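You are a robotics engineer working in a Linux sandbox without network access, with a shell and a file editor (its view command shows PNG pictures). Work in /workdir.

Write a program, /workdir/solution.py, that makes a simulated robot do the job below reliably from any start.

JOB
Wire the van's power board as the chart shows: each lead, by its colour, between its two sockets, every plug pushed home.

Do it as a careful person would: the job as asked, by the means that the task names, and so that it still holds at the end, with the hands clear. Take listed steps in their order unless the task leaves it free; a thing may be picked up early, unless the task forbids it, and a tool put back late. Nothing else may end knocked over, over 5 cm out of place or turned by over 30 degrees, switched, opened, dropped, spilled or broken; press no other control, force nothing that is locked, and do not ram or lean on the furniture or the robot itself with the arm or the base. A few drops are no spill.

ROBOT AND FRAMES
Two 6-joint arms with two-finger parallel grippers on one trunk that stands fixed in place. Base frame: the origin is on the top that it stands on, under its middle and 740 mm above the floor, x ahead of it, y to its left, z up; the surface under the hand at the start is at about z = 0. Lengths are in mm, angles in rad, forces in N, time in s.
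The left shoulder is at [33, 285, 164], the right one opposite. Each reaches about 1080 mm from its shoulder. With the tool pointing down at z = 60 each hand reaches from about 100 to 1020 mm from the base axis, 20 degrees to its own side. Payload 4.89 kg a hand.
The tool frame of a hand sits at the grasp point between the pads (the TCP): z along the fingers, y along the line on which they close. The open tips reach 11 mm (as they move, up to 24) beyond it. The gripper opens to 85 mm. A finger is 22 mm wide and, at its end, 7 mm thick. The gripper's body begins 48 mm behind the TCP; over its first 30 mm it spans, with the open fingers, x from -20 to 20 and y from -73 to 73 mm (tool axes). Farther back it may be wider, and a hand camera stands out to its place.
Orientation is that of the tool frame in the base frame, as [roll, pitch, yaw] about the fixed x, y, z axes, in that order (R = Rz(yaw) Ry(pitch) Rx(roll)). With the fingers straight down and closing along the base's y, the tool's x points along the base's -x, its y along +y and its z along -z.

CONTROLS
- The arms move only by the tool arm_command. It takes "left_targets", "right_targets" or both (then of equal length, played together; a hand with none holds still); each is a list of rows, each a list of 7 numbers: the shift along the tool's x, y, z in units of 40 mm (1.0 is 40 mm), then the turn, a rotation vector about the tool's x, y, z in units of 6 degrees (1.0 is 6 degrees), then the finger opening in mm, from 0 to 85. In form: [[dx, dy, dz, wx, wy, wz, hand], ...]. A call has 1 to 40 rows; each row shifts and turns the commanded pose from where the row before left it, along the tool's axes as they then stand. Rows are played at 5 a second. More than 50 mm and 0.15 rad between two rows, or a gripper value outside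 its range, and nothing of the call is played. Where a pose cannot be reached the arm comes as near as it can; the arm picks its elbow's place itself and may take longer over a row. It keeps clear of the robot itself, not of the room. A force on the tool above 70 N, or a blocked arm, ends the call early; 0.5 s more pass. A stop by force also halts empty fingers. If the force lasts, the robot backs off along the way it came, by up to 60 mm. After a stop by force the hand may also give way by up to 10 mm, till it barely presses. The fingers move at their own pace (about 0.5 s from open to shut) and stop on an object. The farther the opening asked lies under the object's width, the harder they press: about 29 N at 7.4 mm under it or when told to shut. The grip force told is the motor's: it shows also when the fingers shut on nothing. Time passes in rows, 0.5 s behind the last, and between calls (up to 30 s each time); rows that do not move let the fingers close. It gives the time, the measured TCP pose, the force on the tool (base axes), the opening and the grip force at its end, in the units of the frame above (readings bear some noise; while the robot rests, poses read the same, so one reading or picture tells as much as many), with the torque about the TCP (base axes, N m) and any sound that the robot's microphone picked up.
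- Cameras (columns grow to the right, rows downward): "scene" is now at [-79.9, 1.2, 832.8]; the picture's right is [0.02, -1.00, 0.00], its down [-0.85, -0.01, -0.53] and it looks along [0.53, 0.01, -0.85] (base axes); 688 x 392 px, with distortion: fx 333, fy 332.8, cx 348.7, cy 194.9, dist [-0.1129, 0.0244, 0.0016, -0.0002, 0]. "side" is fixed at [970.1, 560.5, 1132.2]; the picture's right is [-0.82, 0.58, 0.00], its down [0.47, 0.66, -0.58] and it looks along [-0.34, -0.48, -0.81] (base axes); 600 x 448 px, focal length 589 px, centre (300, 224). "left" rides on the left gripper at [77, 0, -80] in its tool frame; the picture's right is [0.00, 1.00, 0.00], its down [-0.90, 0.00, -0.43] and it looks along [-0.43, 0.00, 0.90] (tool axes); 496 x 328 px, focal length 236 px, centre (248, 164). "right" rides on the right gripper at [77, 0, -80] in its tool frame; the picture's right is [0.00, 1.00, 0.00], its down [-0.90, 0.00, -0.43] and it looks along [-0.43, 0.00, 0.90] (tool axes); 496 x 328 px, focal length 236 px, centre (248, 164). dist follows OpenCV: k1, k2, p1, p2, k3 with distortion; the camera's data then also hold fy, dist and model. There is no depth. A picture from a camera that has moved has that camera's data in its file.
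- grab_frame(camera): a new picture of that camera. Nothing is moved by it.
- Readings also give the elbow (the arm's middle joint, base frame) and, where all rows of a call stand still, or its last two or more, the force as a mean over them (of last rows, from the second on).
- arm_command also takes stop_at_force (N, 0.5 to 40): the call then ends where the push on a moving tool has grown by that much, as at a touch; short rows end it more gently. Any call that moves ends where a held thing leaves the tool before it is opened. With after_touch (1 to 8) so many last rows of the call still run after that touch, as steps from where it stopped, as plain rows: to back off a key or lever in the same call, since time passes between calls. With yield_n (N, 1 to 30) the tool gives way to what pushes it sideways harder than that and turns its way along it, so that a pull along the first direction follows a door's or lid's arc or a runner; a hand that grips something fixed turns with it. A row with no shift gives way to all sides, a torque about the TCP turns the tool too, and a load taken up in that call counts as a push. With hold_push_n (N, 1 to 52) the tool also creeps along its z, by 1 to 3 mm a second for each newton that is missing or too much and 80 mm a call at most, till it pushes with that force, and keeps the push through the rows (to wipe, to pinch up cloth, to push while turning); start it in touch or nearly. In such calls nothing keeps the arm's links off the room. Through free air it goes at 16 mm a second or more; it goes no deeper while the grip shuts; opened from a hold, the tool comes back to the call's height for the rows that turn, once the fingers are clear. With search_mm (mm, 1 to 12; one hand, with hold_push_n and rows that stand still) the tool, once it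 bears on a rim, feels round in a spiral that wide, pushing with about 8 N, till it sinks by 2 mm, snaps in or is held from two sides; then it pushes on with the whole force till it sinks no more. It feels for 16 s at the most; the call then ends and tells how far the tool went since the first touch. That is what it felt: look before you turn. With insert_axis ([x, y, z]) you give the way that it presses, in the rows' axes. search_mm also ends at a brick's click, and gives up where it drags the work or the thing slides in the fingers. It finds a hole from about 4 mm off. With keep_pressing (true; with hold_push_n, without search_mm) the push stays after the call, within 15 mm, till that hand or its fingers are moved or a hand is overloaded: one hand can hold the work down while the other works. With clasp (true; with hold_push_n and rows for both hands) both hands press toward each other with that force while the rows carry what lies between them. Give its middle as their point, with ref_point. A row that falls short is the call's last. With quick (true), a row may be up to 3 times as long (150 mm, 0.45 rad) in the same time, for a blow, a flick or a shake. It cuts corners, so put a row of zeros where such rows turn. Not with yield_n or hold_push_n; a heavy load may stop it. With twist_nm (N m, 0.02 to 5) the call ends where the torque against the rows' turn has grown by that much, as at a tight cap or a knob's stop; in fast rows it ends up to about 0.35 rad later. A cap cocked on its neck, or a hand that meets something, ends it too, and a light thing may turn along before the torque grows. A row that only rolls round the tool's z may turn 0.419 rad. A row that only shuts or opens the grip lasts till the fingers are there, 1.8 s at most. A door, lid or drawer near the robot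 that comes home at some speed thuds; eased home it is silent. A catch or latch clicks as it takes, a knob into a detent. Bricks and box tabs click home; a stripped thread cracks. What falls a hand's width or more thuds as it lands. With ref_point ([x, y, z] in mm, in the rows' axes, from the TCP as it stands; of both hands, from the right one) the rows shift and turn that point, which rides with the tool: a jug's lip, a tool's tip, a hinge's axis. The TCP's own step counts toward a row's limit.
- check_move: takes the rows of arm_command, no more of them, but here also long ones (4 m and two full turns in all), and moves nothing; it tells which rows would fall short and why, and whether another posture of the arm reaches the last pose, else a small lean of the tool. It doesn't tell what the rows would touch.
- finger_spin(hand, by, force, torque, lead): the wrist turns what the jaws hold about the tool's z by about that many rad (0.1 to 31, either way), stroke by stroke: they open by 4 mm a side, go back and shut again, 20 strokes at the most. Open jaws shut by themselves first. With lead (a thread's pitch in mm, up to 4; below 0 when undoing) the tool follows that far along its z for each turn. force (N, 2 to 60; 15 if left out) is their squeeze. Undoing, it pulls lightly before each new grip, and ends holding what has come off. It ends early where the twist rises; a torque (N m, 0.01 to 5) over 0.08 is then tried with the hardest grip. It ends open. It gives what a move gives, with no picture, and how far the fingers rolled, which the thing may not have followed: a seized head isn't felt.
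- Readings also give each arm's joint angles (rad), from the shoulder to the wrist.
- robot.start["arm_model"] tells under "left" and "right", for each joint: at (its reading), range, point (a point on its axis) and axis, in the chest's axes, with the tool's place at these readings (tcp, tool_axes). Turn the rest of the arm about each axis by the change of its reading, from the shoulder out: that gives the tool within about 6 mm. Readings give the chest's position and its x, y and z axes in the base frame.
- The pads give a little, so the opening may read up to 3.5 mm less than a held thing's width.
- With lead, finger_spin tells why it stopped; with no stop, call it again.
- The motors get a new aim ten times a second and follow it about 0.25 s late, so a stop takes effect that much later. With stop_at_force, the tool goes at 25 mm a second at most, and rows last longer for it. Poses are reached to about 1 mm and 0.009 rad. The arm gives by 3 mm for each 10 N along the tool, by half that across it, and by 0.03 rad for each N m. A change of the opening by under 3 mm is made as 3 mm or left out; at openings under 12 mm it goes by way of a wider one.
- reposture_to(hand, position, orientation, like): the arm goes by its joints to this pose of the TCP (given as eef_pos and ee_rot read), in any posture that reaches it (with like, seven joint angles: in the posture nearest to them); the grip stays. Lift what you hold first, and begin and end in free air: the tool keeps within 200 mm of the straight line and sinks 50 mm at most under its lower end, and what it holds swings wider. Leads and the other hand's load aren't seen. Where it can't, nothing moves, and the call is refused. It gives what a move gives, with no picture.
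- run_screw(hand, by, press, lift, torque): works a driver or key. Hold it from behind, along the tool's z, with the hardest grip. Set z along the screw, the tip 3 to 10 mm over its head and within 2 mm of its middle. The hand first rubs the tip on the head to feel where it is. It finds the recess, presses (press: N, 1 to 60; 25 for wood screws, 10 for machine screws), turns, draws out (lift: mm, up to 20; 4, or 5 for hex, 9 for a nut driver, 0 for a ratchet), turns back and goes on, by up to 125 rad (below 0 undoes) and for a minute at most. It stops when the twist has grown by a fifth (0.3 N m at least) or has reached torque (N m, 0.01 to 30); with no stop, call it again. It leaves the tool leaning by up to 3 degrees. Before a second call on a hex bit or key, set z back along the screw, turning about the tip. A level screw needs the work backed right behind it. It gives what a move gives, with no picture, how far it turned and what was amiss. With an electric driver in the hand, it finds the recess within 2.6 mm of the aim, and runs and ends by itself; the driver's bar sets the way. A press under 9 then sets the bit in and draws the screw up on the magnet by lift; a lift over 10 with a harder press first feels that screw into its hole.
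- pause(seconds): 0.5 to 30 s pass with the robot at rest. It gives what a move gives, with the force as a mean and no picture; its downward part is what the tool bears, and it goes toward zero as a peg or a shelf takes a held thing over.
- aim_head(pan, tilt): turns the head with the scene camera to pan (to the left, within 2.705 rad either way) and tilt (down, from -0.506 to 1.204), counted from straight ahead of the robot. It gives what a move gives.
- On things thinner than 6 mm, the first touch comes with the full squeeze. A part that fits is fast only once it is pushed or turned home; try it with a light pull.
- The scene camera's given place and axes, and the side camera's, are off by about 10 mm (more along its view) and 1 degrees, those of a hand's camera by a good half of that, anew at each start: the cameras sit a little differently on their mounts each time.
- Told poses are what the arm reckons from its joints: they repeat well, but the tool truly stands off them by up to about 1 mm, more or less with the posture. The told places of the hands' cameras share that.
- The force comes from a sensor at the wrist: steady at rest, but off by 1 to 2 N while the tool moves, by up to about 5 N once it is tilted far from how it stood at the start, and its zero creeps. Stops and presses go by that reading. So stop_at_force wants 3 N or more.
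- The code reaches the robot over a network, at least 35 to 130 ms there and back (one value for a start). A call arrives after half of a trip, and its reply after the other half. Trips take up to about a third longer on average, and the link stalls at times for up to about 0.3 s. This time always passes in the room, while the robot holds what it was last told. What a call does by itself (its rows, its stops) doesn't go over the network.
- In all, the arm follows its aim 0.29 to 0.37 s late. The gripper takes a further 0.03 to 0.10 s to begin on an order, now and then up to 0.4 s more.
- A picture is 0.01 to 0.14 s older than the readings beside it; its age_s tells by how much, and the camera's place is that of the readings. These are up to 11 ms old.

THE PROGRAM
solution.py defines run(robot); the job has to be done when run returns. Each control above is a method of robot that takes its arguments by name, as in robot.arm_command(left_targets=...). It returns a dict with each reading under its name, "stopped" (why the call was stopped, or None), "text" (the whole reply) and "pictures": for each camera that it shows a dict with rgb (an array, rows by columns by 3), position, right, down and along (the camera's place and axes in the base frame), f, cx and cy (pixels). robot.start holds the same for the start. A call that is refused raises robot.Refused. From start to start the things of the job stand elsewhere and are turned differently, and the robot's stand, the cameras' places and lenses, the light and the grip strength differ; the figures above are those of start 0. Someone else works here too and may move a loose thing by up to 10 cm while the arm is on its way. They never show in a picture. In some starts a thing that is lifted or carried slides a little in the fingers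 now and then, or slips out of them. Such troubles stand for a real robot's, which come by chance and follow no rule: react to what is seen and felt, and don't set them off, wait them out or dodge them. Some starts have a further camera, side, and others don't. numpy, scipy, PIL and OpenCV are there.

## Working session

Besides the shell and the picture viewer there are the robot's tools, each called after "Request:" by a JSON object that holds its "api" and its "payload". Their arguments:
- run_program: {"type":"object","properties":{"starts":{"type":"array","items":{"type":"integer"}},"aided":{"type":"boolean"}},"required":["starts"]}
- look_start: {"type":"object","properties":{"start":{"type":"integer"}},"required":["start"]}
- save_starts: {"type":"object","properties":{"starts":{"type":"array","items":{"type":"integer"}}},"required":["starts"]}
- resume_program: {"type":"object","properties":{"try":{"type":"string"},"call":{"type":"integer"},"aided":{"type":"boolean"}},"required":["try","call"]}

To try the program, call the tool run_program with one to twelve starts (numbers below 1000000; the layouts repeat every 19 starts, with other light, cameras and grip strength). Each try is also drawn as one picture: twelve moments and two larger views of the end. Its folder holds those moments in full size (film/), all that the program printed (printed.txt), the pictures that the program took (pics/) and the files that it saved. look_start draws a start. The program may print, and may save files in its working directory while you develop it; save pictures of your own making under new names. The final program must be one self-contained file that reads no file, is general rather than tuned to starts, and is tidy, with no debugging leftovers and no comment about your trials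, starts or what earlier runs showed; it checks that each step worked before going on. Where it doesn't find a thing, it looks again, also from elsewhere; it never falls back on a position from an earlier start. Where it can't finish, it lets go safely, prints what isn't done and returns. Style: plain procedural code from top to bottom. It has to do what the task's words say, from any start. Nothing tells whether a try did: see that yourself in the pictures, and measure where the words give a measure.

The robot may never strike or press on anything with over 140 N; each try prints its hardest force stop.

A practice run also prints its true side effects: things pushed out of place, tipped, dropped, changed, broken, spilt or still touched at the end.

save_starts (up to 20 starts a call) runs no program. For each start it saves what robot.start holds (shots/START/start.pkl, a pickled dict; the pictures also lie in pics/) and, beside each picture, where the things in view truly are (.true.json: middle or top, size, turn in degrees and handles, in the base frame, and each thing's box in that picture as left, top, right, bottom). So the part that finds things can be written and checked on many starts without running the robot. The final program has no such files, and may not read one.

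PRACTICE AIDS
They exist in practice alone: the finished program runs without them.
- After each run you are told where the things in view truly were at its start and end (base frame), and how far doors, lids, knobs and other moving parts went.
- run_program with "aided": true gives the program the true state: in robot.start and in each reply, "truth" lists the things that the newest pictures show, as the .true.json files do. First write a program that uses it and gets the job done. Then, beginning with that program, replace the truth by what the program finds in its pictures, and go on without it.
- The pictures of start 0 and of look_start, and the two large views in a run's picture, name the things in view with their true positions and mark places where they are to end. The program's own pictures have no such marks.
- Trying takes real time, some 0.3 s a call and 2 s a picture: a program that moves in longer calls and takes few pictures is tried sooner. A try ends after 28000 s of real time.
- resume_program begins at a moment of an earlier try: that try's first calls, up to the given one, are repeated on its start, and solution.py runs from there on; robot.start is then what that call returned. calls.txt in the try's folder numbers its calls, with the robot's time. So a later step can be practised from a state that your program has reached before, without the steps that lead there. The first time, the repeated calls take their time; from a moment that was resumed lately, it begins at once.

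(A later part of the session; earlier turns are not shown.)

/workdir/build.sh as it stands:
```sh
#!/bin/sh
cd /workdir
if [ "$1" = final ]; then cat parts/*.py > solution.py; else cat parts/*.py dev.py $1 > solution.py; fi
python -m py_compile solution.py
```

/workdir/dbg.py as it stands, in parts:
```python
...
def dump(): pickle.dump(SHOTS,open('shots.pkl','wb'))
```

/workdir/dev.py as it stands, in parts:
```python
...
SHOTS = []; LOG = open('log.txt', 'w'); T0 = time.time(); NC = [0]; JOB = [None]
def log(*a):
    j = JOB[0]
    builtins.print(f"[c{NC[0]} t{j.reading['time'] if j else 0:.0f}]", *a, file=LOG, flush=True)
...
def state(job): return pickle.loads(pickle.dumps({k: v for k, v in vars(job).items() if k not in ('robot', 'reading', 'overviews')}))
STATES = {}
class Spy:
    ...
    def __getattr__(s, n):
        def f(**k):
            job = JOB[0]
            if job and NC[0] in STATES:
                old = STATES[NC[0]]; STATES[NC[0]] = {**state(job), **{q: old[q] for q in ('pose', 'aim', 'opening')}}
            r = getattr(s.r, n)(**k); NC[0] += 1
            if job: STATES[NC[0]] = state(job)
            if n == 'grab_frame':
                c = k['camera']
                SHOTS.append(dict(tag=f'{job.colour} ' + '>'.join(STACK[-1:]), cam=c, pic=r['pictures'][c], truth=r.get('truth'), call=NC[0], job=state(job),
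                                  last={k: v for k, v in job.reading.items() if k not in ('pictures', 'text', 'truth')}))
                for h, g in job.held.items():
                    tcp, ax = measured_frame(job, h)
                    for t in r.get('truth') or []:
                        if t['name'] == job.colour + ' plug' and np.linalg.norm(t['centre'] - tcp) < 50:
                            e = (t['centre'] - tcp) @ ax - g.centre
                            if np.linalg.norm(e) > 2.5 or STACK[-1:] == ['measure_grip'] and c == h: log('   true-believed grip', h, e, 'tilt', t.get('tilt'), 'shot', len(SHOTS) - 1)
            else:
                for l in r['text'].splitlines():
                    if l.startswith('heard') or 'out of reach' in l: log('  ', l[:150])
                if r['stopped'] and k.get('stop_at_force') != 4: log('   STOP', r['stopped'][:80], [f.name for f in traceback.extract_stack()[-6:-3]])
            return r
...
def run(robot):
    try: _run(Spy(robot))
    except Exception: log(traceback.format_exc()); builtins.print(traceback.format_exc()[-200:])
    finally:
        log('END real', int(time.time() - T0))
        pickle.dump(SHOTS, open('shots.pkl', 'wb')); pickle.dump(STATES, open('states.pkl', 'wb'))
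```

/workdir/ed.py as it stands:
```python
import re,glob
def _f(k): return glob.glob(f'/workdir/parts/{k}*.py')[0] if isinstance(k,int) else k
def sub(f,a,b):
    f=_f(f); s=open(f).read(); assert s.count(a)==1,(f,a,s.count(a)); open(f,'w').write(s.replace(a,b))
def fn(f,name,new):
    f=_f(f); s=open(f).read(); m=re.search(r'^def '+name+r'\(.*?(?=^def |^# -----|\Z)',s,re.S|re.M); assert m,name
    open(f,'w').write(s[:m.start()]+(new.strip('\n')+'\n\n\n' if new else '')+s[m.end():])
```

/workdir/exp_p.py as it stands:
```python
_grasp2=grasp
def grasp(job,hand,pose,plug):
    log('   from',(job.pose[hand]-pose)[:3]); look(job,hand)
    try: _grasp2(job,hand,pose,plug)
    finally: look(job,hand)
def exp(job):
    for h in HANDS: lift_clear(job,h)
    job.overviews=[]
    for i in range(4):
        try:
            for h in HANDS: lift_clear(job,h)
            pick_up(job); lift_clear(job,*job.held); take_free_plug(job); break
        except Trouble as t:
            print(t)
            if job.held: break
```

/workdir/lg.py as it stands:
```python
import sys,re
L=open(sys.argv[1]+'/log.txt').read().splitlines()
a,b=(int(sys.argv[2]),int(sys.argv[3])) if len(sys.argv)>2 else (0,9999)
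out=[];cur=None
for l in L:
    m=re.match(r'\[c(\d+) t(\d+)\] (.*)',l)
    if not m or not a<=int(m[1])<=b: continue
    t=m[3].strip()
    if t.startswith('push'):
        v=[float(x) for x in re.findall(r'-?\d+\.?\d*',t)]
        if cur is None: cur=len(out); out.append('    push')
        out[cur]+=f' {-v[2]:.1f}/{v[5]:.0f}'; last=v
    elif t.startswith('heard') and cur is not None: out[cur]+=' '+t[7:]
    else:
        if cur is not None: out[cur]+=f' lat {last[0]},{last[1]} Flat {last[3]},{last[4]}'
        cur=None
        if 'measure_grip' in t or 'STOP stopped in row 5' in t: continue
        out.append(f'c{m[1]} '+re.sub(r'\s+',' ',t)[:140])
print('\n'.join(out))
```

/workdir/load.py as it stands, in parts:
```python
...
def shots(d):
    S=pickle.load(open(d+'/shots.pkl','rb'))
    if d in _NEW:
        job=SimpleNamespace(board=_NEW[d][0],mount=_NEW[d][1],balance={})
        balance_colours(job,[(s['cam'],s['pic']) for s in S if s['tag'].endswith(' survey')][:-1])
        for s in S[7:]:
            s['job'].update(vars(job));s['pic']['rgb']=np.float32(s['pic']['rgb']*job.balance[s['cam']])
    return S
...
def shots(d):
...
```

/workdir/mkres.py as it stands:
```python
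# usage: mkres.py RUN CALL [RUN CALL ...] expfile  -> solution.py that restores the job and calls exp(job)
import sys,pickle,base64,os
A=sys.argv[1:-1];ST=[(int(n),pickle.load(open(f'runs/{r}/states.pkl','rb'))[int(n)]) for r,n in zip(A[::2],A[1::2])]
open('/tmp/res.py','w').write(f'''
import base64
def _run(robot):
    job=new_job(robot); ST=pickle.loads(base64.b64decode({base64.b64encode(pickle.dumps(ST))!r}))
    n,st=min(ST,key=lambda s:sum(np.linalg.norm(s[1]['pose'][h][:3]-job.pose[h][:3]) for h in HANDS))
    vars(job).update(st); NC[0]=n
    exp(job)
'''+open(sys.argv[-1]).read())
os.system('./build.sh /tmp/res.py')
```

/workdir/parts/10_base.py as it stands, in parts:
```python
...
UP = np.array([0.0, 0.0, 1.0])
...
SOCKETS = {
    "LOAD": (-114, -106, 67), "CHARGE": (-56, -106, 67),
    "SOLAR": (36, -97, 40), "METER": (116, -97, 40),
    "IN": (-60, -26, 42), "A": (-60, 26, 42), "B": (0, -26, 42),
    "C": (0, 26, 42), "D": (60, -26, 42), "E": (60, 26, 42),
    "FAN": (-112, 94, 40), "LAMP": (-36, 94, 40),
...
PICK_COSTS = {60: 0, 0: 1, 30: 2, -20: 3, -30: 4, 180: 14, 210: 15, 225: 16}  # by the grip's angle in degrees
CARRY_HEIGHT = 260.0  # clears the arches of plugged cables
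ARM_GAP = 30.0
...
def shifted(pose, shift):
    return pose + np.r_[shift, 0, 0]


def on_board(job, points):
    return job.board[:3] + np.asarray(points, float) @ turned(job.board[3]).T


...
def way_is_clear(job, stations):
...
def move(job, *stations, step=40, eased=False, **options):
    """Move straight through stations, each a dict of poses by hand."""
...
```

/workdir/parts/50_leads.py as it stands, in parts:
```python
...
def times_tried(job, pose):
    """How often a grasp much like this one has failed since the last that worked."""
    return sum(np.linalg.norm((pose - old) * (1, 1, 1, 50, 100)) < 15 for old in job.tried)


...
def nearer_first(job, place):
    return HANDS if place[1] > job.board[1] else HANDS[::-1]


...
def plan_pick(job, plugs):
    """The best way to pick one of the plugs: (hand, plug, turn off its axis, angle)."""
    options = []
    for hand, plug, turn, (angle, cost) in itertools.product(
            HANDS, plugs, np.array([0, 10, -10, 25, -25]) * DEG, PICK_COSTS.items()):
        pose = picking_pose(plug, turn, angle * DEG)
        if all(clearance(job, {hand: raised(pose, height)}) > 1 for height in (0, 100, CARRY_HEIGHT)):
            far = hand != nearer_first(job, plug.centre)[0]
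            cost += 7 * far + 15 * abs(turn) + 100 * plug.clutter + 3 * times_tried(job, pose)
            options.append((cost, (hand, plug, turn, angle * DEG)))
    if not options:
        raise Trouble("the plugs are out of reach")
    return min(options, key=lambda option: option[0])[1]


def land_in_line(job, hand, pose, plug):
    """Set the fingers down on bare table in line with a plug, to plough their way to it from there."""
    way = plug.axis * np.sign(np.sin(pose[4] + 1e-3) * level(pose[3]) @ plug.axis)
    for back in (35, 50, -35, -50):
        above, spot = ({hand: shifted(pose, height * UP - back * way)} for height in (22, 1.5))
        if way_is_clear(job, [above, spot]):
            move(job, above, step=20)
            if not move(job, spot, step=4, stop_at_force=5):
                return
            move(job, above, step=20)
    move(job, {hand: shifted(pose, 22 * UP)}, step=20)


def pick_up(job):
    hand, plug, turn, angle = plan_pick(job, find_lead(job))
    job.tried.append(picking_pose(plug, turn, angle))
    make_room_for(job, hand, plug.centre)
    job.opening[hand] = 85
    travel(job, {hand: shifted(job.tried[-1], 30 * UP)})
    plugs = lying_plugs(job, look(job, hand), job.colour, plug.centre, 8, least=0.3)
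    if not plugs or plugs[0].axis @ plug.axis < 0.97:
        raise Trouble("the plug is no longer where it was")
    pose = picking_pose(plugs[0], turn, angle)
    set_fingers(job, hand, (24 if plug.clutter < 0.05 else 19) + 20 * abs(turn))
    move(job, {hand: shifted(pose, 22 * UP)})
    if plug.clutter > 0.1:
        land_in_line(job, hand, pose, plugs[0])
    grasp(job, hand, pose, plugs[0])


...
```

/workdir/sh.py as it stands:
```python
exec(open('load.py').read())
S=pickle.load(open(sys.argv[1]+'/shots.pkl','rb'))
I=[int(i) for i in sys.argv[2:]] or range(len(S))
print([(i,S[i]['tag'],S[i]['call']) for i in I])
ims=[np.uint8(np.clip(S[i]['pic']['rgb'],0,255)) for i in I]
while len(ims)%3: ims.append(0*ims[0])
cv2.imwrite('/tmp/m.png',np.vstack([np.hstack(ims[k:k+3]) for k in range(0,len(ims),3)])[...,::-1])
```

Request:
{"api": "resume_program", "payload": {"try": "039_start215", "call": 210, "aided": true}}

```text
start 215: the program ran to its end; ended at 541 s after 73 calls; force stops 0; side effects: pw yellow lead a is still touched; pw yellow lead b is still touched; picture: runs/042_start215/film.png
truly, at the start (base frame, mm): red lead middle [495.0, 391.0, 4.0]; red plug middle [561.0, 302.0, 7.0], turned -155.0 degrees; red plug middle [523.0, 289.0, 7.0], turned -153.0 degrees; yellow lead middle [414.0, 410.0, 5.0]; yellow plug middle [384.0, 306.0, 7.0], turned 153.0 degrees; yellow plug middle [345.0, 326.0, 7.0], turned -29.0 degrees; orange lead middle [622.0, -281.0, 3.0]; orange plug middle [642.0, -174.0, 7.0], turned -179.0 degrees; orange plug middle [598.0, -175.0, 7.0], turned 0.0 degrees; white lead middle [648.0, 398.0, 3.0]; white plug middle [669.0, 291.0, 7.0], turned -2.0 degrees; white plug middle [625.0, 292.0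, 7.0], turned -179.0 degrees; green lead middle [353.0, -281.0, 3.0]; green plug middle [416.0, -192.0, 7.0], turned -24.0 degrees; green plug middle [376.0, -174.0, 7.0], turned 158.0 degrees; blue lead middle [483.0, -296.0, 3.0]
truly, at the end (base frame, mm): red lead middle [429.0, 294.0, 5.0]; red plug middle [544.0, 310.0, 7.0], turned -89.0 degrees; red plug middle [523.0, 292.0, 7.0], turned -77.0 degrees; yellow lead middle [535.0, 44.0, 398.0]; yellow plug middle [489.0, -48.0, 342.0], turned 61.0 degrees; yellow plug middle [490.0, 147.0, 339.0], turned -85.0 degrees; orange lead middle [622.0, -281.0, 3.0]; orange plug middle [642.0, -174.0, 7.0], turned -179.0 degrees; orange plug middle [598.0, -175.0, 7.0], turned 0.0 degrees; white lead middle [648.0, 398.0, 3.0]; white plug middle [669.0, 291.0, 7.0], turned -2.0 degrees; white plug middle [625.0, 292.0, 7.0], turned -179.0 degrees; green lead middle [583.0, 113.0, 65.0]; green plug middle [605.0, 144.0, 55.0], turned 133.0 degrees; green plug middle [489.0, 77.0, 57.0], turned -54.0 degrees; blue lead middle [483.0, -296.0, 3.0]
the fingers met something
the fingers missed the plug
```

```bash
cd /workdir; python lg.py runs/042_start215; python sh.py runs/042_start215 | cut -c1-700
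```

```text
c210 pick_up yellow shot 0
c210 survey_table yellow shot 0
c223 plugs [378.8 316.6] s0.69 c0.49 [383.4 303.3] s0.67 c0.45
c229 STOP stopped in row 6 (left hand): the force on the tool changed by as much as was as ['pick_up', 'land_in_line', 'move']
c232 STOP stopped in row 6 (left hand): the force on the tool changed by as much as was as ['pick_up', 'land_in_line', 'move']
c235 from [-31.1 -16. 1.5]
c237 STOP stopped in row 3 (left hand): the force on the tool changed by as much as was as ['f', 'grasp', 'move']
c239 grasp left width 37.2 0.0 at [383.4 302.4 10.5] [-152.7 60. ] err [-0.3 -0.7 0.3] [-0.4 -1. -0.3]
c240 !! the fingers met something
c241 pick_up yellow shot 8
c243 plugs [391.6 327.1] s0.74 c0.44 [384.7 307.9] s0.71 c0.27
c252 from [45.8 20. 1.5]
c257 grasp left width 36.9 0.8 at [384.9 306.6 1. ] [-156.5 0. ] err [ 0. -0.4 0.8] [-0.5 0.1 -0.2]
c258 !! the fingers missed the plug
c259 pick_up yellow shot 12
c261 plugs [348.8 321.4] s0.76 c0.09 [355.3 296.5] s0.76 c0.10
c265 from [ 0. 0. 22.]
c268 grasp left width 14.1 29.5 at [348.5 321. 10.5] [-153. 60.] err [-0.2 -0.3 -0.7] [ 0.1 -0.3 -0.4]
c269 true-believed grip left [ 2.8 -27.2 4.8] tilt 90 shot 15
c270 take_free_plug yellow shot 16
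c276 hangs [-8. -1.8 -1.1] [-1. 2.9] [70.9 72.7]
c278 from [ 0.3 -25.2 0.5]
c281 grasp right width 13.2 29.8 at [482.8 298.9 207.5] [270. -33.] err [ 0.1 -0.7 -1.7] [ 0.7 0.1 -0.8]
c283 END real 894
[(0, 'yellow survey_table', 213), (1, 'yellow survey_table', 215), (2, 'yellow survey_table', 218), (3, 'yellow survey_table', 220), (4, 'yellow find_lead', 223), (5, 'yellow pick_up', 225), (6, 'yellow pick_up', 236), (7, 'yellow pick_up', 240), (8, 'yellow find_lead', 243), (9, 'yellow pick_up', 245), (10, 'yellow pick_up', 253), (11, 'yellow pick_up', 258), (12, 'yellow find_lead', 261), (13, 'yellow pick_up', 263), (14, 'yellow pick_up', 266), (15, 'yellow pick_up', 269), (16, 'yellow take_free_plug', 274), (17, 'yellow take_free_plug', 276), (18, 'yellow take_free_plug', 278), (19, 'yellow take_free_plug', 279), (20, 'yellow take_free_plug', 282)]
```

```bash
cd /workdir && python sh.py runs/042_start215 4 5 6 7 8 9 10 11 12 >/dev/null
```

```text
(no output)
```

View /tmp/m.png

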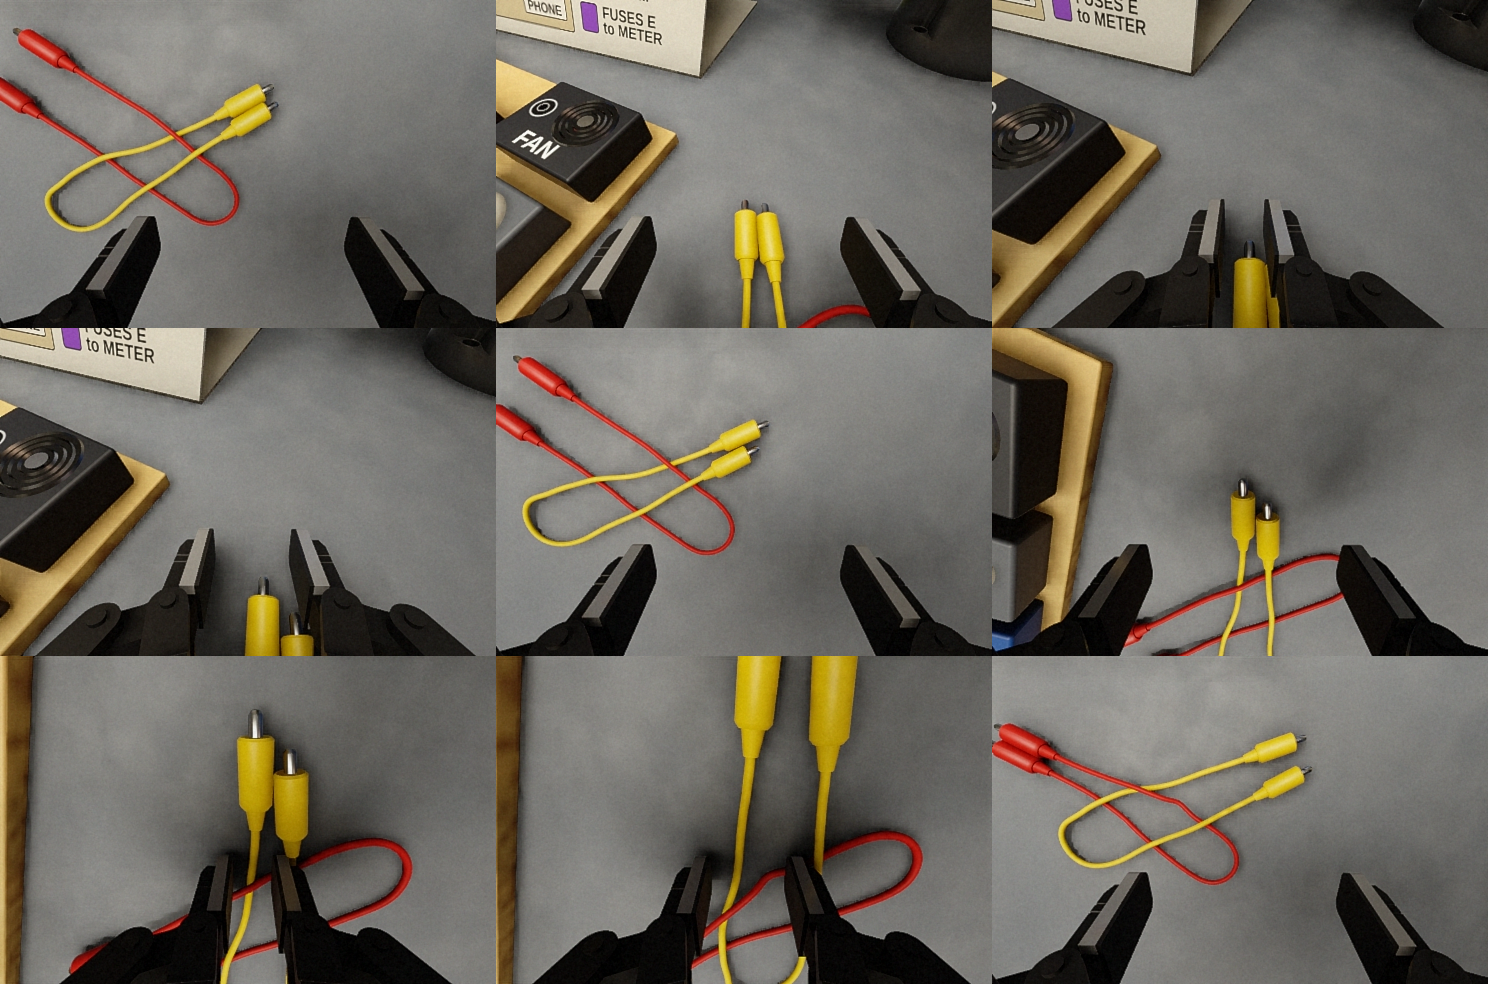

